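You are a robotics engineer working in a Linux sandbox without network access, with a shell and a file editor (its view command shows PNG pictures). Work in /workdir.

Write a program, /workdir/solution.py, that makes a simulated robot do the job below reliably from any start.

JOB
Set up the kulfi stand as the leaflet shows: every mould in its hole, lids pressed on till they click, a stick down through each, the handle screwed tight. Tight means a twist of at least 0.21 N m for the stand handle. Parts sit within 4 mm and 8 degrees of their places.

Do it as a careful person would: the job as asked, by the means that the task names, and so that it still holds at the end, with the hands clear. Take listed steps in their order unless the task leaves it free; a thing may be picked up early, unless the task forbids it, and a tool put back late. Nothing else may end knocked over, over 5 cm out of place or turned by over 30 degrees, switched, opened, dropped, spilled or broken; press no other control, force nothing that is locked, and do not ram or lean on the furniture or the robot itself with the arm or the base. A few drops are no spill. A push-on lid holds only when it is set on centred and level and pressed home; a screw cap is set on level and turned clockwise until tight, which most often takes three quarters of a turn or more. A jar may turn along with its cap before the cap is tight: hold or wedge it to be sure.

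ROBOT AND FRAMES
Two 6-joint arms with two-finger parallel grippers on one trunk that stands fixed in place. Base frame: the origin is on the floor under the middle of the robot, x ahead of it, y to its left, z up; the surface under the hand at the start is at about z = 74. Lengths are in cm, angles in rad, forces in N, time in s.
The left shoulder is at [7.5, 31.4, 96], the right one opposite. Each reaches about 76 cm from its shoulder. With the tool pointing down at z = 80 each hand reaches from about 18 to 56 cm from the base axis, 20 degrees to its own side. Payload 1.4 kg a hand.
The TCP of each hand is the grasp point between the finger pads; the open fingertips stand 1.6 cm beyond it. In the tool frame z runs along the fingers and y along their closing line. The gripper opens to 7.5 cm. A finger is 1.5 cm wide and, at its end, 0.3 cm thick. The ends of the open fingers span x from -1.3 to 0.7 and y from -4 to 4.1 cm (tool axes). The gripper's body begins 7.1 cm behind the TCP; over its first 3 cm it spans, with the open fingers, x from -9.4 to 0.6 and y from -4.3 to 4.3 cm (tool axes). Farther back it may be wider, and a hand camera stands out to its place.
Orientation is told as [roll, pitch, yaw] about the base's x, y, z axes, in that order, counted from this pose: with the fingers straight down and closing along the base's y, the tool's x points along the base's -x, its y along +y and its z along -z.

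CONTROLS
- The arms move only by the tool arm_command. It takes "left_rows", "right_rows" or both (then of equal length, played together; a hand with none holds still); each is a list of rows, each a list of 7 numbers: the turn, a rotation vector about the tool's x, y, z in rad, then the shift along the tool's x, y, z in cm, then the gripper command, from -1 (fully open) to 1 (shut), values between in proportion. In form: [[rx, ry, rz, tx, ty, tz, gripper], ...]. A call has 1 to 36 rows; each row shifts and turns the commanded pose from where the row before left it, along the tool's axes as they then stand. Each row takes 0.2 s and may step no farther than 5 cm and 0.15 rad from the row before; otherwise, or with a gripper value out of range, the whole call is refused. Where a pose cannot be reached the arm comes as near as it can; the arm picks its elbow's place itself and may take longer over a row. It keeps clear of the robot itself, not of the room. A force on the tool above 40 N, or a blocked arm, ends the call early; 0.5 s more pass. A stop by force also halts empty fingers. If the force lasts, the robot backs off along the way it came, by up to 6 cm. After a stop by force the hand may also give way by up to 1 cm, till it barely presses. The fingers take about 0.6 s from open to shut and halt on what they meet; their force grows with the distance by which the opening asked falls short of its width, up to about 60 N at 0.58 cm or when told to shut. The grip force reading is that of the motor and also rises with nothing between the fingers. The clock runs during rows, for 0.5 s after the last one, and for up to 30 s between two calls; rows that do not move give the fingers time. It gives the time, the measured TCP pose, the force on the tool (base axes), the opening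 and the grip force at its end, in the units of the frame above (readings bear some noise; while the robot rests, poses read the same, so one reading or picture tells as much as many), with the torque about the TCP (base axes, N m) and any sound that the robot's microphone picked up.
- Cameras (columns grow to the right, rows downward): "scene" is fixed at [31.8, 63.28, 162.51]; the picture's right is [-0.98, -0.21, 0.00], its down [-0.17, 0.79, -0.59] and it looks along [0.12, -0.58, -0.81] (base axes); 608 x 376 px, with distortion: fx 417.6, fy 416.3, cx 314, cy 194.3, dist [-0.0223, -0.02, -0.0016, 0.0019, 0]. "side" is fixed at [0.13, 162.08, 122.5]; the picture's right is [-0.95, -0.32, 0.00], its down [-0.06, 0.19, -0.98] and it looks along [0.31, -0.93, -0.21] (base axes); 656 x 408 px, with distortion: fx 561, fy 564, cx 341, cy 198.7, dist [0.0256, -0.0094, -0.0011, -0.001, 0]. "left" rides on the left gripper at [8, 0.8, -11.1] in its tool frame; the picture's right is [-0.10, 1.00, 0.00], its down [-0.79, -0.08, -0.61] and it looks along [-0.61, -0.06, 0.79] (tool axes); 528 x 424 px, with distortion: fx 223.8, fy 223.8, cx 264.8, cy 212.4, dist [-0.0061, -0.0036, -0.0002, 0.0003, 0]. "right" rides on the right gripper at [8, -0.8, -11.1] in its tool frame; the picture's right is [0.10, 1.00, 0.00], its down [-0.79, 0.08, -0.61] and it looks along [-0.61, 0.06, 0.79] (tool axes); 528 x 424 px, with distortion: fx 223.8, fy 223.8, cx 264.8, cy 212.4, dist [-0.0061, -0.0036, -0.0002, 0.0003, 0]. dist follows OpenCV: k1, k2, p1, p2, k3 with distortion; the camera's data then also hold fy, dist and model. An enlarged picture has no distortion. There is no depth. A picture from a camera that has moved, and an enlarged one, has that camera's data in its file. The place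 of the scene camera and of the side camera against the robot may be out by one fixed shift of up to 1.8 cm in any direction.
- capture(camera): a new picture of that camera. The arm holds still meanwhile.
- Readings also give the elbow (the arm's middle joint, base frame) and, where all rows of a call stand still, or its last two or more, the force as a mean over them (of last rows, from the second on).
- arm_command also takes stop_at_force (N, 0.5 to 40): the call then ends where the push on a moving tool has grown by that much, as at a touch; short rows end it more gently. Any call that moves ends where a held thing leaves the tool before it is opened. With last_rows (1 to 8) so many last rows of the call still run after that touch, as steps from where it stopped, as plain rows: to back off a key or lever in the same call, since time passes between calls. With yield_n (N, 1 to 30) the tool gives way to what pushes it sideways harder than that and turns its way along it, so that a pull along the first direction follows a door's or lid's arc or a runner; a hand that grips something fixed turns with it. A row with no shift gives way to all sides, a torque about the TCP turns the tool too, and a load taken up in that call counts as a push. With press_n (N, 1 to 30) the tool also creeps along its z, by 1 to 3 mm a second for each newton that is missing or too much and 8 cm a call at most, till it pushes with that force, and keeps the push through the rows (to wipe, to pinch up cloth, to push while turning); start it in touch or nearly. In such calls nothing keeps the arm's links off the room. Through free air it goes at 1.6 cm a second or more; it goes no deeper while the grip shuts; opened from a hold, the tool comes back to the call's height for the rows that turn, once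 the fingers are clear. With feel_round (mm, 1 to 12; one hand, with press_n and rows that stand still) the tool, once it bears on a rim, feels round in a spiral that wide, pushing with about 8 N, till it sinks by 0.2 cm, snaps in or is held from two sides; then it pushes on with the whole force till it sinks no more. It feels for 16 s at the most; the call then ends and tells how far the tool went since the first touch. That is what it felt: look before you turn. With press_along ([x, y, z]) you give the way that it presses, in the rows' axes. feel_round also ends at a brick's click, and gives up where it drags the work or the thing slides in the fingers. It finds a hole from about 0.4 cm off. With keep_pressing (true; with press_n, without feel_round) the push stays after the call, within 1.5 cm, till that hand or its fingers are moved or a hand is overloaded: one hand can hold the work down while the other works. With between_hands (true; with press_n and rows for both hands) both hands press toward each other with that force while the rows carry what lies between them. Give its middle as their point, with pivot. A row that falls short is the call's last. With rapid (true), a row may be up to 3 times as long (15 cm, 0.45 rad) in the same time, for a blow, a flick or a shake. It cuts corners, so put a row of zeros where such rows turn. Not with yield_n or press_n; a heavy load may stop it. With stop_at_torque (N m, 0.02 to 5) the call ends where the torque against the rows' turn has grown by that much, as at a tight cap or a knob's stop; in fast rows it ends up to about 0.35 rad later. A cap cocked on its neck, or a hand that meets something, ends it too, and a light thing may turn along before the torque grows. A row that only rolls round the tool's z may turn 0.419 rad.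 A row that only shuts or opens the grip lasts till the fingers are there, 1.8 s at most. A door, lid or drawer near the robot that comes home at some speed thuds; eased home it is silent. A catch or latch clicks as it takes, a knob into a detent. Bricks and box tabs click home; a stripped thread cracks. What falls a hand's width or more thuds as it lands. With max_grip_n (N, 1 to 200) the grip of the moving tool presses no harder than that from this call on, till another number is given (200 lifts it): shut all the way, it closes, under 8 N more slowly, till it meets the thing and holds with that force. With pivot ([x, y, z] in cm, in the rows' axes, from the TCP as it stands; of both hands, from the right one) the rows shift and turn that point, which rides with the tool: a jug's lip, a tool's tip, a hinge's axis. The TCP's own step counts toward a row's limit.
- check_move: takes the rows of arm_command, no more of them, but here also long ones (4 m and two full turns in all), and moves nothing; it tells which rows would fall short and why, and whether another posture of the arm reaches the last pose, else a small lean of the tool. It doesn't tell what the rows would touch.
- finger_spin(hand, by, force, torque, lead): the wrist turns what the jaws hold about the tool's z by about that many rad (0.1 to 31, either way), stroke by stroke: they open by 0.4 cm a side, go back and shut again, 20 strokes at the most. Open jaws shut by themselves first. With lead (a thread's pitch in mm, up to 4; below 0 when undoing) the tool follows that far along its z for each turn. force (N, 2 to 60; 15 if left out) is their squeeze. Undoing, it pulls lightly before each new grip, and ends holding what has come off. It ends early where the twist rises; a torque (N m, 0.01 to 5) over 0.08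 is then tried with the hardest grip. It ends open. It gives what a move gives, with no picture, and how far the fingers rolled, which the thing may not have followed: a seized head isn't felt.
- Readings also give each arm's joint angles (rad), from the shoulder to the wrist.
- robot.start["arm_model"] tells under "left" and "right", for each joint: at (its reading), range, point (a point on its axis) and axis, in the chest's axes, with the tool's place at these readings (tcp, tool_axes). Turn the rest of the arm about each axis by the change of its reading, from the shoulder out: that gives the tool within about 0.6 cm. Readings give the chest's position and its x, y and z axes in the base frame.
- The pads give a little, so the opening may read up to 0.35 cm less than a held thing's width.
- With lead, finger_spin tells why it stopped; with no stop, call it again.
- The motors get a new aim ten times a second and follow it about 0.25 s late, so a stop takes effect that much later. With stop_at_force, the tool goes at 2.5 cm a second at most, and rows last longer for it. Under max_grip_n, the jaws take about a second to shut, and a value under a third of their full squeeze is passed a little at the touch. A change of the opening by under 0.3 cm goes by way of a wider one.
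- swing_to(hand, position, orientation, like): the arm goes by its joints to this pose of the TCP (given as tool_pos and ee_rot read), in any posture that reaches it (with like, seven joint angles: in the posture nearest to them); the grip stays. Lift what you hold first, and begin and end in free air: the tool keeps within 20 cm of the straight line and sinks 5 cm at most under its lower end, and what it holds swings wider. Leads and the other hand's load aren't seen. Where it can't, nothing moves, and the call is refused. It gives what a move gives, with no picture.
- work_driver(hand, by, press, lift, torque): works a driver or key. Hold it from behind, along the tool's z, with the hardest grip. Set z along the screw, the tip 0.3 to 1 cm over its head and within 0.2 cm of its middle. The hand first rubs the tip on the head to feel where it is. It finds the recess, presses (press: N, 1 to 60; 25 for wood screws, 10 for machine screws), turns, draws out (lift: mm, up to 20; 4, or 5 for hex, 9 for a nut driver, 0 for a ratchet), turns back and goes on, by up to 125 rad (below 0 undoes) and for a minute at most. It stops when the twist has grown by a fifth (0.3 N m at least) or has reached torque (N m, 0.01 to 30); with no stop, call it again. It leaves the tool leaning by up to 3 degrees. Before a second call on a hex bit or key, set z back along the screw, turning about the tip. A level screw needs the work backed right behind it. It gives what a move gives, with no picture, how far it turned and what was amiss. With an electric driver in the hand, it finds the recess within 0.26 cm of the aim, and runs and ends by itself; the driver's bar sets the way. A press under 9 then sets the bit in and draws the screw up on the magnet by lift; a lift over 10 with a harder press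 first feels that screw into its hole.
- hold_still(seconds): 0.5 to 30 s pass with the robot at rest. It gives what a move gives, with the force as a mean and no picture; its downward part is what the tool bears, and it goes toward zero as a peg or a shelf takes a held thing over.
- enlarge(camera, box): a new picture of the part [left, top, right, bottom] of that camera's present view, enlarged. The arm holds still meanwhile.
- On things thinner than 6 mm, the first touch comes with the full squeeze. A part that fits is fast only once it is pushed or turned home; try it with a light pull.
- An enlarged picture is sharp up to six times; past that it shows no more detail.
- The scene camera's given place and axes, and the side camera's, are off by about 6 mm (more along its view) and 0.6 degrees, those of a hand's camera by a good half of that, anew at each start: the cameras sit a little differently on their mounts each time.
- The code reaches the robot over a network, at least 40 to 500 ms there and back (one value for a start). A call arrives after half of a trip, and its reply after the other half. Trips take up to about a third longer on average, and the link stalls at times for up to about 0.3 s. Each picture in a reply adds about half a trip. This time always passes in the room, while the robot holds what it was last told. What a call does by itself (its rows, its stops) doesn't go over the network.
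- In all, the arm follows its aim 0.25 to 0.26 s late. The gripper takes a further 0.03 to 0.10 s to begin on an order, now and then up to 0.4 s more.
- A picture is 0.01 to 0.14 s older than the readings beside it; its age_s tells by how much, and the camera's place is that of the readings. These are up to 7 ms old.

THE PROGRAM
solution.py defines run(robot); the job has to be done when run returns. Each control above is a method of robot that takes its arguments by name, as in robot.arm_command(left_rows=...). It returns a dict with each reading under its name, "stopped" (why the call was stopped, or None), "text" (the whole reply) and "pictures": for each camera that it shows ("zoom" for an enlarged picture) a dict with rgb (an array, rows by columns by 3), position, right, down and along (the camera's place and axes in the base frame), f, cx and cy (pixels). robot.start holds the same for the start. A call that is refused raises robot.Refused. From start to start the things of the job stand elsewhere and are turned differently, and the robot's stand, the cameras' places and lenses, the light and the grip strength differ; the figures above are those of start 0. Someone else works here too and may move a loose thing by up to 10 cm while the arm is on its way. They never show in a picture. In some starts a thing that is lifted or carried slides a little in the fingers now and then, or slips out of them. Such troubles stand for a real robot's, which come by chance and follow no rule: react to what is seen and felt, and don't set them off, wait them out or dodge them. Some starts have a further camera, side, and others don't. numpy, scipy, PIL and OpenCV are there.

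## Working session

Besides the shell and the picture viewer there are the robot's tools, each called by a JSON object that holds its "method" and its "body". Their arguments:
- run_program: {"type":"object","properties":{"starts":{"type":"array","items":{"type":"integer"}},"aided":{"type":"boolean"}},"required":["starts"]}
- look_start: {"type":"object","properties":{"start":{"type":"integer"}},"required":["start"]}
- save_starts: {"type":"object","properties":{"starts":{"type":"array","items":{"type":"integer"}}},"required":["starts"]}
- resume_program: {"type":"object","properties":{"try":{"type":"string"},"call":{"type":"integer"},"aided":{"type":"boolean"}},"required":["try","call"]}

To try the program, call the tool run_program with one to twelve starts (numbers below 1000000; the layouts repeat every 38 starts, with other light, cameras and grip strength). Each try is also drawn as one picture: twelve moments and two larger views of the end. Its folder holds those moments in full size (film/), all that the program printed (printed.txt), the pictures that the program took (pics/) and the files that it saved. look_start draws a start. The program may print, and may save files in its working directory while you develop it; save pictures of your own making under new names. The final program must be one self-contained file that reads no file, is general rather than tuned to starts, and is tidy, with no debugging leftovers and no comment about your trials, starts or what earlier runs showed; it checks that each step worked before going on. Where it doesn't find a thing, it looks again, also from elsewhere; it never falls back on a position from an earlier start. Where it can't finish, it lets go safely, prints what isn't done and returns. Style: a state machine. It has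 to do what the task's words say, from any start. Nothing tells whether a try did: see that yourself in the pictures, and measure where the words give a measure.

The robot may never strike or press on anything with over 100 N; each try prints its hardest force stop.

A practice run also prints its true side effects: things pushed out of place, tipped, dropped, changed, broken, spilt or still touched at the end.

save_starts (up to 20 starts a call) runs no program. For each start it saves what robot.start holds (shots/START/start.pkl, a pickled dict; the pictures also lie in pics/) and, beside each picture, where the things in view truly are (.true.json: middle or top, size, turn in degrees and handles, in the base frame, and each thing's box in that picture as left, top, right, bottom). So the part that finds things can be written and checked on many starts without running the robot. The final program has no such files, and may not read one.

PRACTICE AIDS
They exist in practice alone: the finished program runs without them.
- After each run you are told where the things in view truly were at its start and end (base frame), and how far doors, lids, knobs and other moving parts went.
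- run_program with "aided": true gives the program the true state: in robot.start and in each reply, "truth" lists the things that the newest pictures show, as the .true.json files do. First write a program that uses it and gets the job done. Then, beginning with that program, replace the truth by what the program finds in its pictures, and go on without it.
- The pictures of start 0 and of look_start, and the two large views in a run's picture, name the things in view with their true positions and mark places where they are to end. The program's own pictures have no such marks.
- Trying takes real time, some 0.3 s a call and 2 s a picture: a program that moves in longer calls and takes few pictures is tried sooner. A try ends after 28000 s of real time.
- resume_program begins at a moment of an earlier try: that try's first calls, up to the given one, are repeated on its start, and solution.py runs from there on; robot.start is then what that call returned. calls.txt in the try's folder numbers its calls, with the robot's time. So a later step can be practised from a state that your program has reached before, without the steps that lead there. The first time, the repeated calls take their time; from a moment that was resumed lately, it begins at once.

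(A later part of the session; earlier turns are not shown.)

```bash
cd /workdir && cat src/d_hand.py src/e_world.py
```

```text
# ---------------------------------------------------------------- arms

class Hand:
    """One arm. Its frame lies between the fingertips, with the tool's axes.

    errors: joint zeros (6), sag (3), foot shift (3) and lean (2), camera shift (3) and
    turn (3), and a remainder (6) that holds only near the present pose.
    """
    JOINTS = [0, 1, 3, 4, 5, 6]
    STIFFNESS = np.array([80.0, 78.0, 85.0, 13.0, 10.0, 10.0])
    DOUBT = np.r_[0.008, 0.012, 0.008, 0.05, 0.025, 0.04, [0.012] * 3, 1.2, 0.7, 0.5, [0.012] * 2,
                  [0.35] * 3, [0.006] * 3, [0.06] * 3, [0.0025] * 3]

    def __init__(self, robot, side):
        self.robot, self.side, self.partner = robot, side, None
        start = robot.start
        model = start["arm_model"][side]
        chest = Pose(start["chest position"], np.array(start["chest axes"]).T)
        self.q0 = np.array(model["at"])[self.JOINTS]
        self.limits = np.array(model["range"])[self.JOINTS]
        self.hinges = chest.carry(np.array(model["point"])[self.JOINTS])
        self.axes = unit(np.array(model["axis"])[self.JOINTS] @ chest.R.T)
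        self.tool0 = chest @ Pose(model["tcp"], Rotation.from_matrix(np.array(model["tool_axes"]).T).as_matrix())
        self.foot = self.hinges[0]
        self.errors, self.slot = np.zeros(len(self.DOUBT)), None
        self.q, self.load, self.opening, self.travelled = self.q0, None, OPEN, 0.0
        self.note(start)
        self.command, self.lead = self.reading, np.zeros(3)
        self.lens = View(start["pictures"][side], self)
        self.mount = self.reading.inverse() @ self.lens.pose
        self.tips = self.mount.inverse() @ Pose(UP * 1.6)

    # -- kinematics

    def forward(self, q):
        """The tool's pose as the motors would read it, and its change with each joint."""
        link, axes, hinges = Pose(), [], []
        for axis, hinge, angle in zip(self.axes, self.hinges, q - self.q0):
            axes.append(link.R @ axis)
            hinges.append(link.carry(hinge))
            link = link @ Pose().turned(axis * angle, hinge)
        tool = link @ self.tool0
        return tool, np.r_[np.cross(axes, tool.p - np.array(hinges)).T, np.array(axes).T]

    def camera(self, q=None):
        """The camera's true pose, and its change with each of the errors."""
        q, e = self.q if q is None else q, self.errors
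        levers = self.forward(q)[1][2, 1:4] / 30
        tool, joints = self.forward(q + e[:6] + np.r_[0, e[6:9] * levers, 0, 0])
        tool = tool.turned(np.r_[e[12:14], 0], self.foot).moved(e[9:12])
        camera = (tool @ Pose(e[14:17], turn_by(e[17:20])) @ self.mount).moved(e[20:23], e[23:26])

        def turns(axes, pivot):
            return np.r_[np.cross(axes.T, camera.p - pivot).T, axes]

        joints = turns(joints[3:], tool.p) + np.r_[joints[:3], np.zeros((3, 6))]
        return camera, np.c_[joints, joints[:, 1:4] * levers, np.eye(6)[:, :3], turns(np.eye(3)[:, :2], self.foot),
                             np.r_[tool.R, np.zeros((3, 3))], turns(tool.R, tool.p), np.eye(6)]

    def frame(self, q=None):
        return self.camera(q)[0] @ self.tips

    def solve(self, goal, pose_at, q=None):
        """Joint angles at which pose_at gives the goal, and what is left over."""
        q = (self.q if q is None else q).copy()
        scale = np.r_[1, 1, 1, 20, 20, 20]
        for _ in range(40):
            gap = pose_at(q).gap_to(goal) * scale
            if length(gap) < 0.004:
                break
            J = self.forward(q)[1] * scale[:, None]
            step = np.linalg.solve(J.T @ J + 0.1 * np.eye(6), J.T @ gap)
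            q += step * min(1.0, 0.3 / np.abs(step).max())
        return q, length(gap)

    def joints_for(self, frame):
        """Joint angles that put the fingertips at this frame; None if the arm has no room for it."""
        seed = np.array([(bearing(frame.p - self.foot)) * self.axes[0, 2], 0.6, 1.2, 1.0, np.pi / 2, 0.0])
        q, left_over = self.solve(frame, self.frame, seed)
        low, high = self.limits[:, 0] + 0.04, self.limits[:, 1] - 0.04
        low[1:3] = -0.45, 0.6
        return q if left_over < 0.05 and np.all((q > low) & (q < high)) else None

    def reaches(self, *frames):
        return all(self.joints_for(frame) is not None for frame in frames)

    def stance(self, point, pitch, turn=0.0):
        """Fingertips at a point, leaning out by pitch, turned from the arm's own heading by turn."""
        azimuth = bearing(np.asarray(point) - self.foot) + turn
        return Pose(point, turn_by(UP * azimuth) @ turn_by([0, -pitch, 0]) @ TOOL_DOWN)

    def bodies(self):
        frame = self.frame()
        return [Body("palm", frame)] + [
            Body(name, frame @ Pose([0, side * self.width / 2, 0])) for name, side in (("finger-", -1), ("finger+", 1))]

    # -- readings

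    def note(self, reply):
        turn = Rotation.from_euler("xyz", reply[self.side + "_ee_rot"]).as_matrix()
        self.q = np.array(reply[self.side + "_joint angles"])[self.JOINTS]
        self.read(Pose(reply[self.side + "_tool_pos"], turn @ TOOL_DOWN))
        self.width = reply[self.side + "_gripper_width"]
        self.force = np.array(reply[self.side + "_contact_force"])
        self.torque = np.array(reply[self.side + "_ft_torque"])
        self.reply = reply

    def read(self, tool):
        self.reading = tool
        self.q = self.solve(tool, lambda q: self.forward(q)[0])[0]
        if self.load:
            self.load.pose = self.frame() @ self.load.in_hand

    def picture(self, points=None, most=6.0):
        """A picture; with points, enlarged to the part that shows them."""
        if points is None:
            picture = self.robot.capture(camera=self.side)["pictures"][self.side]
        else:
            self.lens.pose = self.camera()[0]
            uv, size = self.lens.pixels(np.asarray(points)), self.lens.size
            half = size / 2 * np.clip((np.ptp(uv, axis=0) / size).max(), 1 / most, 1.0)
            middle = np.clip((uv.min(0) + uv.max(0)) / 2, half, size - half)
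            box = [int(v) for v in np.r_[np.ceil(middle - half), np.floor(middle + half)]]
            picture = self.robot.enlarge(camera=self.side, box=box)["pictures"]["zoom"]
        view = View(picture, self)
        self.read(view.pose @ self.mount.inverse())
        return view

    # -- motion

    def play(self, tools, step=2.5, turn=0.1, pause=0, rest=0, **options):
        """Commands the tool along straight lines through these poses, as the motors read them."""
        grip = float(np.clip(1 - 2 * self.opening / OPEN, -1, 1))
        rows, poses, here = [], [], self.command
        for tool in tools:
            gap = here.gap_to(tool)
            count = int(max(np.ceil(length(gap[:3]) / step), np.ceil(length(gap[3:]) / turn), 1))
            for _ in range(count):
                rows.append([float(v) for v in np.r_[gap[3:] @ here.R, gap[:3] @ here.R] / count] + [grip])
                here = here.moved(gap[:3] / count, gap[3:] / count)
                poses.append(here)
            rows += [[0.0] * 6 + [grip]] * pause
            poses += [here] * pause
            self.travelled += length(gap[:3]) + 20 * length(gap[3:])
        rows += [[0.0] * 6 + [grip]] * rest
        poses += [here] * rest
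        for first in range(0, len(rows), 36):
            reply = self.robot.arm_command(**{self.side + "_rows": rows[first:first + 36]}, **options)
            self.note(reply)
            self.partner.note(reply)
            self.command = poses[min(first + 36, len(rows)) - 1]
            cut_short = reply["stopped"] or "out of reach" in reply["text"]
            if cut_short or "press_n" in options:
                self.command, self.lead = self.reading, np.zeros(3)
            if cut_short:
                break
        return reply

    def tool_for(self, frame):
        q = self.joints_for(frame)
        if q is None:
            raise Trouble(f"the {self.side} hand cannot reach {frame.p.round(1)}")
        return self.forward(q)[0]

    def go(self, *frames, **options):
        tools = [self.tool_for(frame).moved(self.lead) for frame in frames]
        return self.play(tools, **options)

    def settle(self, frame, within=0.05, point=(0, 0, 0), height=0.12, tries=6):
        """Makes up for the joints' friction until a point of the hand is where the frame has it."""
        for _ in range(tries):
            miss = frame.carry(point) - self.frame().carry(point)
            if length(miss[:2]) < within and abs(miss[2]) < height:
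                return True
            self.lead = np.clip(self.lead + miss, -1.0, 1.0)
            self.go(frame, rest=1)
        return False

    def press(self, q, newtons, **options):
        """Aims past the joint angles q by just what the soft joints need to push straight down."""
        levers = self.forward(q)[1][2] / 100
        return self.play([self.forward(q - newtons * levers / self.STIFFNESS)[0]], step=0.35, turn=0.03, **options)

    def wait(self):
        return self.play([], rest=1)

    def grip(self, opening, force=None):
        self.opening = opening
        options = {"max_grip_n": force} if force else {}
        return self.play([], rest=7 if force else 4, **options)


# ---------------------------------------------------------------- what stands where

class World:
    """The things' poses and the arms' errors, with their joint uncertainty."""

    def __init__(self, hands):
        self.hands, self.bodies = hands, []
        self.cov = np.zeros((0, 0))
        for hand in hands:
            self.enrol(hand, Hand.DOUBT)

    def enrol(self, member, doubt):
        size = len(self.cov)
        member.slot = np.arange(size, size + len(doubt))
        self.cov = np.pad(self.cov, (0, len(doubt)))
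        self.forget(member.slot, doubt)

    def forget(self, slot, doubt):
        self.cov[slot, :] = self.cov[:, slot] = 0
        self.cov[slot, slot] = np.square(doubt)

    def add(self, body, doubt):
        self.bodies.append(body)
        self.enrol(body, doubt)
        return body

    def snapshot(self):
        return (self.cov.copy(), [hand.errors.copy() for hand in self.hands],
                [(body, body.pose, body.in_hand) for body in self.bodies])

    def restore(self, snapshot):
        cov, errors, bodies = snapshot
        self.cov, self.bodies = cov.copy(), [body for body, _, _ in bodies]
        for body, pose, in_hand in bodies:
            body.pose, body.in_hand = pose, in_hand
        for hand, error in zip(self.hands, errors):
            hand.errors = error.copy()
            hand.read(hand.reading)

    def loosen(self, bodies, shift=0.0, spin=0.0, lean=0.0, rise=0.0, pivot=None):
        """Allows that these bodies have moved, all as one."""
        pivot = bodies[0].p if pivot is None else pivot
        effect = np.zeros((len(self.cov), 6))
        for body in bodies:
            effect[body.slot] = np.eye(6)
            effect[body.slot[:3], 3:] = np.cross(np.eye(3), body.p - pivot).T
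        effect *= [shift, shift, rise, lean, lean, spin]
        self.cov += effect @ effect.T

    def of_kind(self, kind):
        return [body for body in self.bodies if body.kind == kind]

    def one(self, kind):
        return self.of_kind(kind)[0]

    def blockers(self):
        return [body for body in self.bodies if body.shape.solids] + [b for h in self.hands for b in h.bodies()]

    def floor_at(self, point):
        for tray in self.bodies:
            if tray.kind in TRAY_SIZES and np.abs(tray.pose.local(point)[:2]).max() < TRAY_SIZES[tray.kind]:
                return TABLE + TRAY_HEIGHT
        return TABLE

    def aim(self, views):
        for view in views:
            view.pose = view.eye.camera()[0]

    def pictures(self, hands, points=None):
        """New pictures; what has moved since the last ones is a little less sure."""
        for hand in self.hands:
            remainder = hand.slot[20:]
            if hand.travelled > 6:
                hand.errors[20:] = 0
                self.forget(remainder, Hand.DOUBT[20:])
                self.cov[hand.slot, hand.slot] += (0.01 * Hand.DOUBT) ** 2
            elif hand.travelled:
                self.cov[remainder, remainder] += (0.5 * Hand.DOUBT[20:]) ** 2
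            hand.travelled = 0.0
            hand.read(hand.reading)
        for body in self.bodies:
            self.cov[body.slot[:2], body.slot[:2]] += 0.004 ** 2
        return [hand.picture(points) for hand in hands]

    def correct(self, step):
        for body in self.bodies:
            body.nudge(step[body.slot])
            if body.holder:
                body.in_hand = body.holder.frame().inverse() @ body.pose
        for hand in self.hands:
            hand.errors = hand.errors + step[hand.slot]
            hand.read(hand.reading)

    def pin(self, view, body, place):
        """Takes in that the body shows on the line of sight to this place."""
        camera, effect = view.eye.camera()
        ray = place - camera.p
        across = np.eye(3)[:2] - np.outer(ray[:2] / ray[2], UP)
        H = np.zeros((2, len(self.cov)))
        H[:, body.slot[:3]] = across
        H[:, view.eye.slot] = -across @ (effect[:3] + np.cross(effect[3:].T, ray).T)
        gain = self.cov @ H.T @ np.linalg.inv(H @ self.cov @ H.T + np.eye(2) * (0.008 * length(ray)) ** 2)
        self.cov = self.cov - gain @ H @ self.cov
        self.correct(gain @ across @ (place - body.p))

    def fit(self, views, bodies=None, rounds=(3.0, 2.0, 1.2, 0.6, 0.3, 0.0), blockers=None):
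        """Brings the things and the arms' errors in line with the edges in these pictures."""
        bodies = self.bodies if bodies is None else bodies
        known, change = np.linalg.inv(self.cov), np.zeros(len(self.cov))
        for sigmas in rounds:
            cameras = {hand: hand.camera() for hand in self.hands}
            self.aim(views)
            solids = self.blockers() if blockers is None else blockers
            seen, pull = np.zeros_like(known), np.zeros(len(known))
            for view in views:
                marks = view.marks(bodies, solids)
                if not len(marks.uv):
                    continue
                J = self.sensitivity(view, marks, cameras)
                grain = 0.5 + 0.015 * view.per_cm(marks.points)
                reach = np.clip(sigmas * np.sqrt(np.sum(J @ self.cov * J, 1)), 3 * grain, 24)
                offset, clarity = view.offsets(marks, reach)
                weight = marks.weight * clarity / (1 + (3 * offset / reach) ** 2) / (reach / 1.5) ** 2
                seen += J.T @ (J * weight[:, None])
                pull += J.T @ (weight * offset)
            step = np.linalg.solve(known + seen, pull - known @ change)
            change += step
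            self.correct(step)
        self.cov = np.linalg.inv(known + seen)
        self.cov = (self.cov + self.cov.T) / 2
        self.judge(views, bodies)

    def sensitivity(self, view, marks, cameras):
        """How each mark moves across its edge with each unknown."""
        slope = np.stack([np.sum((view.pixels(marks.points + 0.01 * e) - marks.uv) * marks.normal, 1) * 100
                          for e in np.eye(3)], 1)

        def rigid(rows, pivot):
            return np.c_[slope[rows], np.cross(marks.points[rows] - pivot, slope[rows])]

        J = np.zeros((len(slope), len(self.cov)))
        camera, effect = cameras[view.eye]
        J[:, view.eye.slot] = -rigid(slice(None), camera.p) @ effect
        for body in set(marks.owner):
            rows = np.flatnonzero(marks.owner == body)
            J[np.ix_(rows, body.slot)] = rigid(rows, body.p)
            if body.holder:
                camera, effect = cameras[body.holder]
                J[np.ix_(rows, body.holder.slot)] += rigid(rows, camera.p) @ effect
        return J

    def judge(self, views, bodies):
        """Notes for each body how much of it should show, and how well the pictures bear it out."""
        self.aim(views)
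        blockers, total = self.blockers(), {body: np.zeros(2) for body in bodies}
        for view in views:
            marks = view.marks(bodies, blockers)
            if len(marks.uv):
                agreement = view.agreement(marks, marks.uv, 1.0)
                for body in set(marks.owner):
                    rows = marks.owner == body
                    total[body] += [marks.weight[rows] @ agreement[rows], marks.weight[rows].sum()]
        for body, (agreed, weight) in total.items():
            body.support, body.shown = agreed / max(weight, 1e-6), weight

    def candidates(self, view, kind, centre, radius, spins=(0.0,), z=None, allowed=None, coarse=1.0):
        """Places within radius of centre where an upright thing of this kind may stand, the best first."""
        self.aim([view])
        blockers = [b for b in self.blockers() if b.kind != kind or b.holder]
        steps, tile = np.arange(-5, 6) * 0.3 * coarse, 3.0 * coarse
        offsets = np.arange(-np.ceil(radius / tile), np.ceil(radius / tile) + 1) * tile
        found = []
        for middle in flat(centre) + grid(offsets, offsets, [0.0]):
            middle[2] = self.floor_at(middle) if z is None else z
            places = middle + grid(steps, steps, [0.0])
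            places = places[np.linalg.norm(flat(places - centre), axis=1) <= radius]
            places = places[allowed(places)] if allowed else places
            if not len(places) or not view.inside(view.pixels(middle + SHAPES[kind].middle)):
                continue
            for spin in spins:
                pose = Pose(middle, turn_by(UP * spin))
                scores = view.rate(Body(kind, pose), places - middle, blockers, 1.5 * coarse)
                found.append((float(scores.max()), Pose(places[scores.argmax()], pose.R)))
        found.sort(key=lambda item: -item[0])
        apart = []
        for score, pose in found:
            if all(length(flat(pose.p - other.p)) > 2.0 for _, other in apart):
                apart.append((score, pose))
        return apart
```

```bash
cd /workdir && cat src/f_eyes.py src/g_moves.py
```

```text
# ---------------------------------------------------------------- finding things

SEEN = 0.5
RIGHT_TRAY, LEFT_TRAY, MIDDLE = np.array([[47.0, -21.0, TABLE], [44.0, 31.0, TABLE], [50.0, 6.0, TABLE]])
LOOKOUTS = {
    "right": [((30, -23, 98), 24, 0), ((38, -14, 95), 20, -20), ((36, -30, 92), 30, 35), ((40, -8, 93), 22, 10)],
    "left": [((28, 31, 100), 24, 0), ((36, 20, 98), 25, 25), ((36, 38, 98), 32, -30), ((38, 16, 94), 22, -10)],
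}


def doubt_of(kind, shift):
    lean = 0.025 if kind == "stick" else 0.002
    return [shift, shift, 0.03, lean, lean, 0.08]


def occupied(world, kind, place, but=None):
    return any(body is not but and not body.holder and body.kind not in TRAY_SIZES
               and length(flat(body.p - place)) < max(TRAITS[kind].radius + TRAITS[body.kind].radius - 0.8, 2.0)
               for body in world.bodies)


def black_knob(view):
    """A test of places: does a black knob show above them?"""
    limit = 0.3 * np.percentile(view.channels[..., 0], 85)
    spots = UP * np.linspace(KNOB_FOOT + 0.2, HANDLE_TOP, 5)[:, None, None]
    return lambda places: np.median(view.sample(view.channels, view.pixels(places + spots))[..., 0], 0) < limit


def discover(world, view, kind, centre, radius, **options):
    """Adds the things of a kind that this picture shows and that are not known yet."""
    traits = TRAITS[kind]
    if len(world.of_kind(kind)) == traits.count:
        return
    found = world.candidates(view, kind, centre, radius, traits.spins, **options)
    camera = view.pose
    for score, pose in found[:14]:
        if score < 0.35 or len(world.of_kind(kind)) == traits.count:
            break
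        place = view.eye.camera()[0].carry(camera.local(pose.p))
        if traits.radius and occupied(world, kind, place):
            continue
        before = world.snapshot()
        body = world.add(Body(kind, pose), doubt_of(kind, 20.0))
        world.pin(view, body, place)
        world.fit([view], [body])
        log('   try', kind, round(score,2), pose.p, '->', body.p, round(body.support,2), round(body.shown))
        if body.support < SEEN:
            world.restore(before)


def recognise(world, view, body, radius):
    """Ties an arm's picture to a known thing that shows within radius of where it should."""
    for score, pose in world.candidates(view, body.kind, body.p, radius, z=body.p[2])[:1]:
        log('   recognise', body.kind, round(score,2), pose.p, body.p)
        if score > 0.4:
            world.pin(view, body, pose.p)


def take_stock(world, view):
    """Drops the things that this picture disproves, and adds those that it shows."""
    if world.bodies:
        world.fit([view])
    for body in world.bodies:
        if body.shown > 12 and body.support < 0.25 and body.kind not in TRAY_SIZES:
            log('   ghost', body.kind, body.p, body.support, body.shown)
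    world.bodies = [b for b in world.bodies if b.shown < 12 or b.support > 0.25 or b.kind in TRAY_SIZES]
    if view.eye.side == "right":
        discover(world, view, "lid", RIGHT_TRAY, 26, z=TABLE + TRAY_HEIGHT)
        discover(world, view, "plate", RIGHT_TRAY, 20, z=TABLE + TRAY_HEIGHT)
        discover(world, view, "wide tray", RIGHT_TRAY, 10, z=TABLE, coarse=2.5)
    else:
        discover(world, view, "narrow tray", LEFT_TRAY, 10, z=TABLE, coarse=2.5)
        for tray in world.of_kind("narrow tray"):
            discover(world, view, "mould", tray.p, 15)
            discover(world, view, "stick", tray.pose.carry(RACK_AT), RACK[1] - 0.5,
                     allowed=lambda places: np.abs(tray.pose.local(places)[:, 0] - RACK_AT[0]) < 0.3)
    discover(world, view, "stand", MIDDLE, 15, z=TABLE)
    discover(world, view, "handle", RIGHT_TRAY, 24, allowed=black_knob(view))


def measure_jaws(world, view):
    """Finds where the fingertips truly are against the hand's camera."""
    hand = view.eye
    first = hand.robot.start["pictures"][hand.side]
    view = View({**first, "rgb": np.maximum(view.rgb, first["rgb"])}, hand)
    before = world.snapshot()
    jaws = world.add(Body("open jaws", hand.frame()), [0.3] * 3 + [0.006] * 3)
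    jaws.holder, jaws.in_hand = hand, Pose()
    world.fit([view], [jaws], rounds=(3.0, 2.0, 1.2, 0.8, 0.5, 0.3, 0.0, 0.0), blockers=[])
    hand.tips = hand.tips @ jaws.in_hand
    log('jaws', hand.side, jaws.in_hand.p, np.degrees(turn_of(jaws.in_hand.R)), jaws.support)
    world.restore(before)


def survey(world, hand, first_time):
    for number, (point, pitch, turn) in enumerate(LOOKOUTS[hand.side]):
        hand.go(hand.stance(point, np.radians(pitch), np.radians(turn)), rest=2)
        view, = world.pictures([hand])
        if first_time and number == 0:
            measure_jaws(world, view)
            for stand in world.of_kind("stand"):
                recognise(world, view, stand, 9.0)
                for lid in sorted(world.of_kind("lid"), key=lambda lid: length(lid.p - stand.p)):
                    recognise(world, view, lid, 2.5)
        take_stock(world, view)
        log(hand.side, number, ' '.join('%s:%.2f' % (b.kind[:3], b.support) for b in world.bodies if b.shown > 5))
    point, pitch, _ = LOOKOUTS[hand.side][0]
    hand.go(hand.stance(point, np.radians(pitch)))


# ---------------------------------------------------------------- handling

Grasp = namedtuple("Grasp", "height width opening force pitch")
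GRASPS = {
    "stand": Grasp(5.9, 0.8, 3.0, 40, 20),
    "plate": Grasp(0.62, 2.4, 4.6, 40, 14),
    "mould": Grasp(7.5, 4.4, 6.2, 20, 14),
    "lid": Grasp(0.45, 5.0, 6.4, 30, 14),
    "stick": Grasp(11.4, 0.55, 2.2, 20, 20),
    "handle": Grasp(8.1, 2.8, 5.0, 40, 0),
}


def finger_points(opening):
    """Points on the outside of both fingers, in the hand's frame."""
    depth, across, side = grid([0, 0.5, 1, 1.5, 2.2, 3, 4.5, 6, 8], np.linspace(0, 1, 5), [-1, 1]).T
    x = (0.6 + 0.09 * depth) * (1 - across) - (0.5 + depth) * across
    return np.c_[x, side * (opening / 2 + np.interp(depth, [0, 3, 8.2], [0.25, 0.68, 2.7])), -depth]


def clearance(world, points, ignore):
    gaps = [(body.pose.local(points) @ faces[:, :3].T + faces[:, 3]).max(1).min()
            for body in world.bodies if body not in ignore for faces in body.shape.faces]
    return min(gaps)


def roomy_stance(world, hand, point, pitch, opening, ignore, lift):
    """The stance at a point that leaves the fingers most room, within reach also when lifted."""
    options = []
    for turn in np.radians(np.arange(-50, 51, 10)):
        frame = hand.stance(point, pitch, turn)
        room = clearance(world, frame.carry(finger_points(opening)), ignore)
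        options.append((min(room, 0.8) - 0.4 * abs(turn), frame))
    for _, frame in sorted(options, key=lambda option: -option[0]):
        if hand.reaches(frame, frame.moved(UP * lift)):
            return frame
    raise Trouble(f"the {hand.side} hand cannot reach {point.round(1)}")


def least_pitch(hand, degrees, *points):
    """How far the fingers must lean out to reach all these points."""
    for pitch in np.radians(np.arange(degrees, 46, 3)):
        if hand.reaches(*(hand.stance(point + unit(flat(point - hand.foot)), pitch) for point in points)):
            return pitch
    raise Trouble(f"the {hand.side} hand cannot reach so far")


def skyline(world, hand, a, b):
    """How high the fingertips must be to pass from a to b with their load."""
    way = a + np.linspace(0, 1, 30)[:, None] * (b - a)
    reach = TRAITS[hand.load.kind].radius + 2.5 if hand.load else 0.0
    hang = hand.load.in_hand.inverse().p[2] if hand.load else 0.0
    level = TABLE + TRAY_HEIGHT
    for body in world.bodies:
        corners = np.concatenate([body.pose.carry(solid) for solid in body.shape.solids] or [np.zeros((0, 3))])
        if len(corners) and body is not hand.load:
            away = np.linalg.norm(way[:, None, :2] - corners[:, :2], axis=2).min(0)
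            level = max(level, corners[away < reach, 2].max(initial=0) + hang, corners[away < 9.0, 2].max(initial=0))
    return level + 1.5


def travel(world, hand, frame):
    here = hand.frame()
    level = max(skyline(world, hand, here.p, frame.p), min(here.p[2], frame.p[2]))
    corners = [Pose(at_height(end.p, level), end.R) for end in (here, frame) if end.p[2] < level]
    hand.lead = np.zeros(3)
    hand.go(*corners, frame, pause=1, step=3.0, turn=0.12)


def frame_for(hand, R, place):
    """The hand's frame, near orientation R, that has its load upright at this place."""
    R = turn_onto(R @ hand.load.in_hand.axis, UP) @ R
    return Pose(place - R @ hand.load.in_hand.p, R)


def take_hold(world, hand, body):
    """Shuts the fingers on the body and notes how it sits in them."""
    grasp = GRASPS[body.kind]
    hand.grip(0.0, grasp.force)
    log('   grip', body.kind, hand.width, hand.reply[hand.side + '_grip_force'])
    if abs(hand.width - grasp.width + 0.1) > 0.42:
        hand.grip(grasp.opening)
        raise Trouble(f"the fingers did not close on the {body.kind} as they should")
    in_hand = hand.frame().inverse() @ body.pose
    body.in_hand = in_hand.moved([0, -in_hand.carry(UP * grasp.height)[1], 0])
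    body.holder, hand.load = hand, body
    hand.read(hand.reading)
    world.forget(body.slot, [0.02] * 3 + [0.002, 0.002, 0.05])
    world.loosen([body], shift=0.12, rise=0.1, lean=0.025, pivot=hand.frame().p)


def let_go(world, hand, opening, level=None):
    """Opens the fingers; with a level, the load then stands upright at that height."""
    body = hand.load
    body.holder = body.in_hand = hand.load = None
    hand.grip(opening)
    if level is None:
        world.loosen([body], shift=0.12, rise=0.15, lean=0.03, spin=0.03)
    else:
        body.pose = Pose(at_height(body.point(1.0), level), turn_onto(body.pose.axis, UP) @ body.pose.R)
        world.forget(body.slot, doubt_of(body.kind, 0.2))


def withdraw(hand, height):
    hand.lead = np.zeros(3)
    hand.go(hand.frame().moved(UP * height), step=1.0, rest=1)
```

```bash
cd /workdir && cat src/h_job.py dev/build.py dev/harness.py dev/drive.py dev/last.sh
```

```text
# ---------------------------------------------------------------- the job

class Job:
    """The state machine: each state does one step, checks it and names the next."""

    def __init__(self, robot):
        self.left, self.right = Hand(robot, "left"), Hand(robot, "right")
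        self.left.partner, self.right.partner = self.right, self.left
        self.world = World([self.right, self.left])
        self.home = None

    def look(self, hands, points):
        views = self.world.pictures(hands, points)
        self.world.fit(views)
        log('   look', [h.side for h in hands], ' '.join('%s:%.2f' % (b.kind[:3], b.support) for b in self.world.bodies if b.shown > 8))
        return views

    def watch(self, hand):
        """Puts the idle hand where its camera sees the stand from the side."""
        stand = self.world.one("stand")
        hand.opening = OPEN
        for aside in np.radians([15, 25, 35, 45]) * -np.sign(hand.foot[1]):
            azimuth = bearing(stand.p - hand.foot) + aside
            point = at_height(stand.p - 22 * heading(azimuth), 96.0)
            frame = hand.stance(point, np.radians(40), azimuth - bearing(point - hand.foot))
            if hand.reaches(frame):
                log('   watch', hand.side, point, np.degrees(aside), hand.joints_for(frame))
                return travel(self.world, hand, frame)
        raise Trouble(f"the {hand.side} hand finds no place to watch from")

    def pick(self, hand, body, pitch, lift):
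        world, grasp = self.world, GRASPS[body.kind]
        hover = body.shape.top - grasp.height + 2.0
        frame = roomy_stance(world, hand, body.point(grasp.height), pitch, grasp.opening, [body], max(hover, lift))
        hand.opening = grasp.opening
        travel(world, hand, frame.moved(UP * hover))
        hand.wait()
        world.loosen([body], shift=0.15)
        self.look([hand], body.box(1.5))
        if body.support < SEEN:
            raise Trouble(f"the {body.kind} is not where it was")
        frame = Pose(body.point(grasp.height), frame.R)
        hand.go(frame.moved(UP * hover), frame.moved(UP * 0.3), step=1.0, pause=1)
        hand.settle(frame.moved(UP * 0.3), 0.1, height=0.3)
        hand.go(frame)
        hand.settle(frame, 0.1)
        log('   at grasp', body.kind, hand.frame().p - frame.p, 'lead', hand.lead)
        take_hold(world, hand, body)
        hand.go(hand.frame().moved(UP * lift), step=1.0)

    def steer(self, hand, R, place, heights, points, within, watchers=None):
        """Brings the load down over place() in steps, upright, by what the cameras show."""
        heights = list(heights)
        for _ in range(len(heights) + 3):
            self.look(watchers or [hand, hand.partner], points())
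            miss = hand.load.p - place()
            log('   steer', hand.load.kind, miss, 'tilt %.1f' % np.degrees(hand.load.pose.tilt), 'in hand', hand.load.in_hand.inverse().p, 'lead', hand.lead)
            frame = frame_for(hand, R, place() + UP * heights[0])
            if len(heights) == 1 and length(miss[:2]) < within and abs(miss[2] - heights[0]) < 0.25:
                break
            heights = heights[1:] or heights
            frame = frame_for(hand, R, place() + UP * heights[0])
            hand.go(frame, step=0.6, rest=1)
            hand.settle(frame, 0.7 * within, hand.load.in_hand.p, height=0.2)
        return frame_for(hand, R, place())

    # -- states

    def survey(self):
        for hand in (self.right, self.left):
            survey(self.world, hand, True)
        self.home = self.world.one("stand").pose
        return "fetch_stand"

    def work_place(self):
        """Between the trays and near their front edge, where both hands reach all holes."""
        corners = []
        for kind, side in (("wide tray", 1), ("narrow tray", -1)):
            corners.append(self.world.one(kind).pose.carry(TRAY_SIZES[kind] * np.array([-1, side, 0])))
        return np.array([np.clip(min(c[0] for c in corners) + 8.0, 37.0, 40.0), np.mean(corners, 0)[1] - 0.8, TABLE])

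    def fetch_stand(self):
        world, hand, stand, place = self.world, self.left, self.world.one("stand"), self.work_place()
        log('work place', place)
        self.pick(hand, stand, least_pitch(hand, 14, stand.point(STUD_TOP + 2)), 2.6)
        R = hand.frame().R
        log('   lifted', stand.p, np.degrees(stand.pose.tilt))
        hand.go(frame_for(hand, R, place + UP * 2.6), step=1.5, rest=1)
        self.look([hand], stand.box(1.0))
        log('   carried', stand.p, np.degrees(stand.pose.tilt))
        hand.lead = np.zeros(3)
        hand.go(frame_for(hand, R, place - UP * 0.1), step=0.3, rest=2)
        log('down', stand.p, hand.force)
        let_go(world, hand, 3.0, TABLE)
        withdraw(hand, 4.5)
        self.look([hand], stand.box(1.0))
        log('stand', stand.p, np.degrees(stand.pose.tilt))
        self.watch(hand)
        return "seat_plate"

    def seat_plate(self):
        world, hand, stand, plate = self.world, self.right, self.world.one("stand"), self.world.one("plate")
        pitch = least_pitch(hand, 14, plate.point(11.0), stand.point(11.0))
        self.pick(hand, plate, pitch, 3.0)
        R = hand.stance(stand.p, pitch).R
        travel(world, hand, frame_for(hand, R, stand.point(STUD_TOP + 2.2)))
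        points = lambda: np.r_[stand.box(0.5), plate.box(0.5)]
        frame = self.steer(hand, R, lambda: stand.point(STUD_TOP), (1.8, 0.9, 0.3), points, 0.06)
        hand.go(frame.moved(-UP * 1.2), step=0.15, rest=1)
        log('down', plate.p - stand.point(COLLAR_TOP), hand.force, hand.lead)
        hand.go(frame.moved(-UP * 3.7), step=0.3, rest=1)
        log('down', plate.p - stand.point(COLLAR_TOP), hand.force, hand.lead)
        let_go(world, hand, 4.6)
        withdraw(hand, 5.0)
        self.look([hand, self.left], points())
        log('plate', plate.p - stand.point(COLLAR_TOP), np.degrees(plate.pose.tilt))
        self.watch(hand)
        return "set_mould"

    def on_stand(self, kind):
        stand = self.world.one("stand")
        return [body for body in self.world.of_kind(kind) if length(flat(body.p - stand.p)) < RIM_RADIUS]

    def waiting(self, kind):
        return [body for body in self.world.of_kind(kind) if body not in self.on_stand(kind)]

    def set_mould(self):
        world, hand, plate = self.world, self.left, self.world.one("plate")
        free = [hole for hole in HOLES
                if all(length(flat(plate.pose.carry(hole) - mould.p)) > 2 for mould in self.on_stand("mould"))]
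        hole = max(free, key=lambda hole: length(flat(plate.pose.carry(hole) - hand.foot)))
        mould = min(self.waiting("mould"), key=lambda mould: length(flat(mould.p - hand.foot)))
        place = lambda: at_height(plate.pose.carry(hole), TABLE + DISH_FLOOR)
        pitch = least_pitch(hand, 14, mould.point(19.0), place() + UP * 19.0)
        self.pick(hand, mould, pitch, 2.0)
        R = roomy_stance(world, hand, place() + UP * 7.5, pitch, 5.6, [mould], 11.0).R
        travel(world, hand, frame_for(hand, R, place() + UP * 6.5))
        points = lambda: np.r_[plate.box(0.3), mould.box(0.5)]
        frame = self.steer(hand, R, place, (6.5, 1.8), points, 0.15)
        hand.go(frame.moved(-UP * 0.15), step=0.3, rest=1)
        log('down', mould.p - place(), hand.force, hand.lead)
        let_go(world, hand, 5.6)
        withdraw(hand, 4.0)
        self.look([hand, hand.partner], points())
        log('mould', mould.p - place(), np.degrees(mould.pose.tilt))
        if self.waiting("mould"):
            return "set_mould"
        self.watch(hand)
        return "press_lid"

    def bare(self, kind, holders):
        return [holder for holder in holders
                if all(length(flat(holder.point(holder.shape.top) - body.p)) > 2 for body in self.on_stand(kind))]

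    def press_lid(self):
        world, hand = self.world, self.right
        mould = max(self.bare("lid", self.on_stand("mould")), key=lambda mould: length(flat(mould.p - hand.foot)))
        lid = min(self.waiting("lid"), key=lambda lid: length(flat(lid.p - hand.foot)))
        place = lambda: mould.point(MOULD_TOP)
        pitch = least_pitch(hand, 14, lid.point(12.0), place() + UP * 4.0)
        self.pick(hand, lid, pitch, 2.0)
        R = roomy_stance(world, hand, place() - UP * 0.5, pitch, 5.8, [mould, lid], 4.0).R
        travel(world, hand, frame_for(hand, R, place() + UP * 2.2))
        points = lambda: np.r_[mould.box(0.5), lid.box(1.0)]
        frame = self.steer(hand, R, place, (2.0, 1.0, 0.35), points, 0.07)
        for z in (0.2, 0.5, 0.8):
            hand.go(frame.moved(-UP * z), step=0.15, rest=3)
            log('down', lid.p - place(), hand.reply['right_mean force'], hand.lead)
        self.look([hand, hand.partner], points())
        log('set', lid.p - place(), np.degrees(lid.pose.tilt))
        q = hand.q.copy()
        for newtons in (4, 8, 12, 16, 20, 24, 28):
            reply = hand.press(q, newtons, rest=3)
            log('press', newtons, lid.p - place(), hand.reply['right_mean force'], np.degrees(lid.pose.tilt))
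            if "click" in reply["text"]:
                break
        hand.press(hand.q, 0, rest=2)
        self.look([hand, hand.partner], points())
        log('pressed', lid.p - place(), np.degrees(lid.pose.tilt))
        let_go(world, hand, 5.8)
        withdraw(hand, 4.0)
        self.look([hand, hand.partner], points())
        log('lid', lid.p - place(), np.degrees(lid.pose.tilt))
        if len(self.waiting("lid")) > 4:
            return "press_lid"
        self.watch(hand)
        return "done"


def run(robot):
    job, state = Job(robot), "survey"
    while state != "done":
        state = getattr(job, state)()
import sys,glob,base64,re
# usage: build.py [resume=ckfile] [stop=state] [final] extra.py ...
A=sys.argv[1:]; opt=dict(a.split('=') for a in A if '=' in a); extra=[a for a in A if a.endswith('.py')]
src=''.join(open(f).read() for f in sorted(glob.glob('/workdir/src/[a-z]_*.py')))
if 'final' in A:
    src=''.join(l for l in src.splitlines(True) if not re.match(r'\s*log\(',l) and '# DEV' not in l)
else:
    ck=base64.b64encode(open(opt['resume'],'rb').read()).decode() if 'resume' in opt else None
    src+='\n'+open('/workdir/dev/harness.py').read()+'\nRESUME=%r\nSTOP=%r\nSTATE=%r\n'%(ck,opt.get('stop'),opt.get('state'))+open('/workdir/dev/drive.py').read()
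    for f in extra: src+='\n'+open('/workdir/dev/'+f).read()
open('/workdir/solution.py','w').write(src.rstrip()+'\n')
compile(src,'s','exec'); print(len(src.split('\n')),'lines')


# ======== development harness ========
import pickle as _pk, time as _tm, os as _os
np.set_printoptions(precision=2, suppress=True, linewidth=220)
class Spy:
    def __init__(s, robot):
        s._r = robot; s.start = robot.start; s.Refused = robot.Refused; s.n = 0; s.truth = robot.start.get('truth'); s.t = 0
        s.f = open('calls.pkl', 'wb'); s._save('start', {}, robot.start)
    def _save(s, name, k, r):
        q = dict(r)
        if name != 'start': q['pictures'] = {c: {a: b for a, b in p.items() if a != 'rgb'} for c, p in r.get('pictures', {}).items()}
        _pk.dump((name, k, q), s.f); s.f.flush()
    def __getattr__(s, name):
        def call(**k):
            r = getattr(s._r, name)(**k); s.n += 1; s._save(name, k, r); s.truth = r.get('truth', s.truth); s.t = r.get('time', s.t)
            extra = [l for l in r['text'].split('\n') if not l.startswith(('left_', 'right_', 'time', 'chest', 'left joints allow', 'right joints allow'))] if name not in ('enlarge', 'capture') else []
            if r.get('stopped') or extra: log('   [%s] stopped=%s %s' % (name, r.get('stopped'), extra))
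            return r
        return call
_LOG = []; SPY = []
def log(*a):
    if not _LOG: _LOG.append(open('log.txt', 'w'))
    print('%4d %6.1f' % ((SPY[0].n, SPY[0].t) if SPY else (0, 0)), *a, file=_LOG[0], flush=True)
def overlay(world, view, bodies=None, scale=1):
    im = cv2.resize(view.rgb, None, fx=scale, fy=scale, interpolation=cv2.INTER_CUBIC)
    m = view.marks(world.bodies if bodies is None else bodies, world.blockers())
    for u in m.uv:
        x, y = np.round((u + .5) * scale - .5).astype(int); im[max(y - (scale > 1), 0):y + 1, max(x - (scale > 1), 0):x + 1] = (255, 0, 0)
    return im
_fit = World.fit
def _fit_spy(self, views, bodies=None, **k):
    _fit(self, views, bodies, **k)
    if SPY:
        _os.makedirs('ov', exist_ok=True)
        cv2.imwrite('ov/%04d.jpg' % SPY[0].n, np.hstack([overlay(self, v, bodies)[:424, :, ::-1] for v in views]), [cv2.IMWRITE_JPEG_QUALITY, 88, cv2.IMWRITE_JPEG_SAMPLING_FACTOR, cv2.IMWRITE_JPEG_SAMPLING_FACTOR_444])
World.fit = _fit_spy

class _P(_pk.Pickler):
    def persistent_id(s, o):
        if isinstance(o, Spy): return ('robot',)
        if isinstance(o, Shape): return ('shape', [k for k, v in SHAPES.items() if v is o][0])
        if isinstance(o, type) and o.__name__ in ('Job', 'Hand', 'World', 'Body', 'Pose', 'View'): return ('class', o.__name__)
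        if isinstance(o, dict) and 'pictures' in o: return ('dict', {k: v for k, v in o.items() if k != 'pictures'})
        if isinstance(o, np.ndarray) and o.ndim == 3 and o.size > 1e5: return ('none',)
    def reducer_override(s, o):
        if type(o).__name__ in ('Job', 'Hand', 'World', 'Body', 'Pose', 'View'): return (type(o), (), dict(o.__dict__)) if False else (object.__new__, (type(o),), dict(o.__dict__))
        return NotImplemented
class _U(_pk.Unpickler):
    def persistent_load(s, t):
        return {'robot': lambda: SPY[0], 'shape': lambda: SHAPES[t[1]], 'class': lambda: globals()[t[1]], 'dict': lambda: t[1], 'none': lambda: None}[t[0]]()
def checkpoint(job, state):
    _os.makedirs('ck', exist_ok=True)
    with open('ck/%04d_%s.pkl' % (SPY[0].n, state), 'wb') as f: _P(f).dump((job, state, SPY[0].n))
    log('== STATE', state)
def run(robot):
    import traceback, io, base64
    robot = Spy(robot); SPY.append(robot)
    if RESUME:
        job, state, robot.n = _U(io.BytesIO(base64.b64decode(RESUME))).load(); state = STATE or state
    else:
        job, state = Job(robot), 'survey'
    try:
        while state != 'done' and state != STOP:
            checkpoint(job, state)
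            state = job.step(state) if hasattr(job, 'step') else getattr(job, state)()
        checkpoint(job, state)
    except Exception:
        log(traceback.format_exc()); print(traceback.format_exc()[-600:])
cd /workdir/runs/; d=${2:-$(ls -d [0-9]* | tail -1)}; cd $d; echo $d; grep -vE "try |${1:-look}" log.txt | cut -c1-190
```

```bash
cd /workdir && python dev/build.py
```

```text
1311 lines
```

{"method": "run_program", "body": {"starts": [12], "aided": true}}

```text
start 12: the program ran to its end; ended at 403 s after 289 calls; force stops 0; side effects: none; picture: runs/016_start12/film.png
truly, at the start (base frame, cm): kulfi stand middle [52.2, 4.2, 78.1], turned -90.0 degrees; holder plate middle [52.5, -28.9, 76.0], turned -75.0 degrees; kulfi mould middle [36.5, 40.2, 79.6], turned -90.0 degrees; kulfi mould middle [36.5, 32.0, 79.6], turned -90.0 degrees; kulfi mould middle [36.5, 23.8, 79.6], turned -90.0 degrees; kulfi mould middle [45.0, 40.2, 79.6], turned -90.0 degrees; kulfi mould middle [45.0, 32.0, 79.6], turned -90.0 degrees; kulfi mould middle [45.0, 23.8, 79.6], turned -90.0 degrees; bamboo stick middle [54.3, 42.2, 81.7], turned -90.0 degrees; bamboo stick middle [54.7, 38.0, 81.7], turned -90.0 degrees; bamboo stick middle [54.5, 34.0, 81.7], turned -90.0 degrees; bamboo stick middle [54.5, 30.0, 81.7], turned -90.0 degrees; bamboo stick middle [54.3, 26.0, 81.7], turned -90.0 degrees; bamboo stick middle [54.3, 22.2, 81.7], turned -90.0 degrees; mould lid middle [34.6, -11.6, 76.2], turned -89.0 degrees; mould lid middle [34.7, -19.4, 76.2], turned -89.0 degrees
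truly, at the end (base frame, cm): kulfi stand middle [38.1, 5.0, 78.1], turned -91.0 degrees; holder plate middle [38.1, 4.9, 80.0], turned -25.0 degrees; kulfi mould middle [42.9, 8.3, 78.7], turned -165.0 degrees; kulfi mould middle [43.5, 2.4, 78.7], turned -131.0 degrees; kulfi mould middle [38.7, -1.1, 78.7], turned -80.0 degrees; kulfi mould middle [32.7, 7.4, 78.7], turned -145.0 degrees; kulfi mould middle [33.3, 1.5, 78.7], turned -142.0 degrees; kulfi mould middle [37.6, 10.8, 78.7], turned -109.0 degrees; bamboo stick middle [54.3, 42.2, 81.7], turned -90.0 degrees; bamboo stick middle [54.7, 38.0, 81.7], turned -90.0 degrees; bamboo stick middle [54.5, 34.0, 81.7], turned -90.0 degrees; bamboo stick middle [54.5, 30.0, 81.7], turned -90.0 degrees; bamboo stick middle [54.3, 26.0, 81.7], turned -90.0 degrees; bamboo stick middle [54.3, 22.2, 81.7], turned -90.0 degrees; mould lid middle [34.6, -11.6, 76.2], turned -89.0 degrees; mould lid middle [34.7, -19.4, 76.2], turned -89.0 degrees
```

```bash
cd /workdir && bash dev/last.sh | tail -90
```

```text
  62   89.3 down [-0.05 -0.09  2.23] [-1.5 -1.1 -2.5] [0.38 0.4  0.84]
  63   91.9 down [ 0.01 -0.02  0.1 ] [-0.2  0.   0.8] [0.38 0.4  0.84]
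  67   95.2 plate [ 0.07 -0.11  0.09] 0.10827331504039257
  67   95.2    watch right [ 31.14 -15.4   96.  ] 25.0 [ 0.26 -0.26  2.14  0.8   0.97 -0.95]
  68   98.3 == STATE set_mould
  74  105.8    at grasp mould [-0.03 -0.01 -0.06] lead [-0.1   0.08 -0.13]
  75  109.3    grip mould 4.33 17.5
  79  114.7    steer mould [-0.16  0.17  6.65] tilt 0.5 in hand [0.06 0.01 7.25] lead [0. 0. 0.]
  83  118.5    steer mould [-0.02 -0.06  1.89] tilt 0.2 in hand [0.08 0.02 7.25] lead [ 0.    0.01 -0.22]
  84  121.2 down [ 0.09 -0.05 -0.1 ] [ 0.5 -0.4  0.9] [ 0.    0.01 -0.22]
  88  124.6 mould [-0.05 -0.08  0.  ] 0.4605821795059639
  88  124.6 == STATE set_mould
  97  135.4    at grasp mould [0.06 0.   0.01] lead [-0.08  0.07 -0.11]
  98  138.8    grip mould 4.25 17.2
 102  143.7    steer mould [ 0.06 -0.18  6.79] tilt 0.0 in hand [ 0.16 -0.04  7.37] lead [0. 0. 0.]
 106  147.6    steer mould [ 0.01 -0.14  1.84] tilt 0.1 in hand [ 0.17 -0.04  7.37] lead [-0.01  0.11 -0.21]
 107  150.3 down [ 0.06 -0.08 -0.04] [ 3.  -3.   2.4] [-0.01  0.11 -0.21]
 111  153.7 mould [ 0.   -0.15 -0.03] 0.9530453823358221
 111  153.7 == STATE set_mould
 117  162.7    at grasp mould [-0.04 -0.02 -0.04] lead [-0.09  0.05 -0.27]
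 118  166.1    grip mould 4.29 16.0
 122  171.5    steer mould [-0.08  0.27  7.  ] tilt 0.8 in hand [0.08 0.02 7.25] lead [0. 0. 0.]
 126  175.6    steer mould [-0.03  0.07  1.75] tilt 0.5 in hand [0.08 0.03 7.25] lead [-0.13  0.03 -0.21]
 127  178.4 down [ 0.09 -0.05 -0.04] [ 0.3 -1.1  1.1] [-0.13  0.03 -0.21]
 131  181.9 mould [-0.1  -0.08  0.02] 0.6702537674525297
 131  181.9 == STATE set_mould
 137  189.9    at grasp mould [ 0.02 -0.05 -0.06] lead [-0.23  0.14 -0.35]
 138  193.1    grip mould 4.33 17.3
 142  198.5    steer mould [-0.29 -0.07  6.89] tilt 0.5 in hand [0.14 0.02 7.24] lead [0. 0. 0.]
 147  203.4    steer mould [-0.02  0.    1.78] tilt 0.2 in hand [0.14 0.02 7.24] lead [0.04 0.13 0.03]
 148  206.1 down [ 0.15 -0.09  0.12] [-0.5  0.4 -0.2] [0.04 0.13 0.03]
 152  209.4 mould [ 0.15 -0.11  0.  ] 0.7761706172777377
 152  209.4 == STATE set_mould
 164  224.4    at grasp mould [-0.01  0.01  0.02] lead [ 0.05  0.18 -0.07]
 165  227.8    grip mould 4.29 17.4
 169  232.5    steer mould [-0.02 -0.03  6.78] tilt 0.8 in hand [ 0.18 -0.03  7.63] lead [0. 0. 0.]
 175  238.4    steer mould [-0.08 -0.12  1.85] tilt 0.2 in hand [ 0.19 -0.03  7.63] lead [0.09 0.11 0.04]
 176  241.2 down [ 0.23 -0.05  0.33] [ 0.4 -0.8  0.4] [0.09 0.11 0.04]
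 180  244.6 mould [ 0.06 -0.11  0.03] 0.23096163568109962
 180  244.6 == STATE set_mould
 187  253.8    at grasp mould [ 0.05  0.01 -0.1 ] lead [-0.19  0.25 -0.51]
 188  257.2    grip mould 4.21 18.0
 192  263.1    steer mould [-0.12 -0.06  6.69] tilt 0.6 in hand [-0.02  0.01  7.23] lead [0. 0. 0.]
 196  267.1    steer mould [-0.03 -0.06  1.85] tilt 0.4 in hand [-0.03  0.01  7.23] lead [-0.13  0.13 -0.31]
 197  269.9 down [ 0.07 -0.06  0.27] [-1.   0.   2.9] [-0.13  0.13 -0.31]
 201  273.3 mould [-0.03 -0.05 -0.01] 0.4523024106918128
 201  273.3    watch left [27.34 25.29 96.  ] -25.0 [-0.14 -0.43  2.25  1.04  0.9  -1.06]
 202  276.4 == STATE press_lid
 207  283.3    at grasp lid [ 0.   -0.02  0.09] lead [0. 0. 0.]
 208  285.9    grip lid 4.91 26.1
 212  291.4    steer lid [ 0.13 -0.15  2.26] tilt 1.3 in hand [-0.09 -0.04  0.54] lead [0. 0. 0.]
 221  299.1    steer lid [0.03 0.11 1.07] tilt 0.3 in hand [-0.09 -0.04  0.54] lead [-0.03  0.09 -0.05]
 224  300.8    steer lid [-0.02  0.02  0.33] tilt 0.2 in hand [-0.1  -0.04  0.54] lead [-0.03  0.09 -0.05]
 225  303.3 down [ 0.01 -0.03 -0.24] [-0.15, -0.39, 0.24] [-0.03  0.09 -0.05]
 226  304.9 down [ 0.07  0.06 -0.39] [-0.63, -0.27, 0.53] [-0.03  0.09 -0.05]
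 227  306.5 down [-0.01  0.   -0.73] [1.12, 1.44, 0.58] [-0.03  0.09 -0.05]
 229  306.5 set [-0.03  0.01 -0.69] 0.27763661384976096
 230  309.4    [arm_command] stopped=None ['heard: snap']
 230  309.4 press 4 [-0.06 -0.01 -1.05] [-1.37, -1.71, 2.41] 0.1626400324563472
 231  312.0 press 8 [-0.11 -0.02 -1.17] [0.24, 0.63, 6.86] 0.2790936163384349
 232  314.4 press 12 [-0.18 -0.06 -1.31] [0.87, 0.91, 11.13] 0.4568642996250204
 233  316.8 press 16 [-0.24 -0.08 -1.43] [1.65, 1.69, 14.83] 0.6344650197016054
 234  319.2 press 20 [-0.33 -0.16 -1.72] [-1.64, -1.22, 17.03] 1.116642052793349
 235  321.6 press 24 [-0.47 -0.41 -2.35] [0.02, 0.05, 20.24] 1.912101622412047
 236  324.0 press 28 [-0.59 -0.56 -2.62] [-0.06, 0.03, 23.76] 2.4680890532329682
 240  332.8 pressed [-0.12 -0.19 -1.73] 1.2626454971730943
 244  336.7 lid [-0.1  -0.1  -1.81] 1.6654806703291771
 244  336.7 == STATE press_lid
 250  346.6    at grasp lid [ 0.02 -0.04 -0.08] lead [ 0.07  0.04 -0.32]
 251  349.4    grip lid 4.88 26.4
 255  355.2    steer lid [0.19 0.27 2.1 ] tilt 1.0 in hand [-0.14 -0.01  0.33] lead [0. 0. 0.]
 261  360.0    steer lid [-0.11  0.    1.  ] tilt 0.3 in hand [-0.14 -0.01  0.33] lead [ 0.01 -0.04  0.33]
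 265  362.7    steer lid [-0.09  0.02  0.31] tilt 0.3 in hand [-0.14 -0.01  0.33] lead [ 0.05 -0.11  0.06]
 269  365.2    steer lid [-0.04 -0.    0.41] tilt 0.4 in hand [-0.15 -0.01  0.33] lead [ 0.08 -0.01  0.26]
 270  367.7 down [0.09 0.1  0.18] [-0.45, -0.21, 0.4] [ 0.08 -0.01  0.26]
 271  369.3 down [ 0.11  0.13 -0.02] [0.78, 1.46, 1.24] [ 0.08 -0.01  0.26]
 272  370.9 down [ 0.12  0.1  -0.37] [-3.01, -3.94, -0.19] [ 0.08 -0.01  0.26]
 274  370.9 set [ 0.1   0.06 -0.36] 0.1984330783186612
 275  373.6    [arm_command] stopped=None ['heard: snap']
 275  373.6 press 4 [-0.03  0.01 -1.08] [-2.24, -3.23, 1.46] 1.0378402318136357
 276  376.0 press 8 [-0.06 -0.01 -1.17] [-1.03, -1.13, 5.74] 1.2885016132615952
 277  378.5 press 12 [-0.13 -0.01 -1.3 ] [-1.09, -1.63, 9.06] 1.5378095484797347
 278  380.9 press 16 [-0.2  -0.07 -1.47] [-0.16, -0.19, 13.13] 1.691690294438271
 279  383.3 press 20 [-0.32 -0.1  -1.61] [-1.89, -1.8, 16.08] 1.9317443811703996
 280  385.7 press 24 [-0.43 -0.15 -1.73] [0.2, 0.87, 19.99] 2.0367189003020005
 281  388.1 press 28 [-0.58 -0.31 -2.01] [0.32, 0.53, 23.96] 2.5014340089460814
 284  395.5 pressed [-0.12 -0.03 -1.14] 1.609474892635042
 288  399.4 lid [-0.   -0.08 -0.98] 1.2826746008310708
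 288  399.4    watch right [ 31.24 -15.41  96.  ] 25.0 [ 0.25 -0.26  2.15  0.79  0.97 -0.94]
 289  403.0 == STATE done
```

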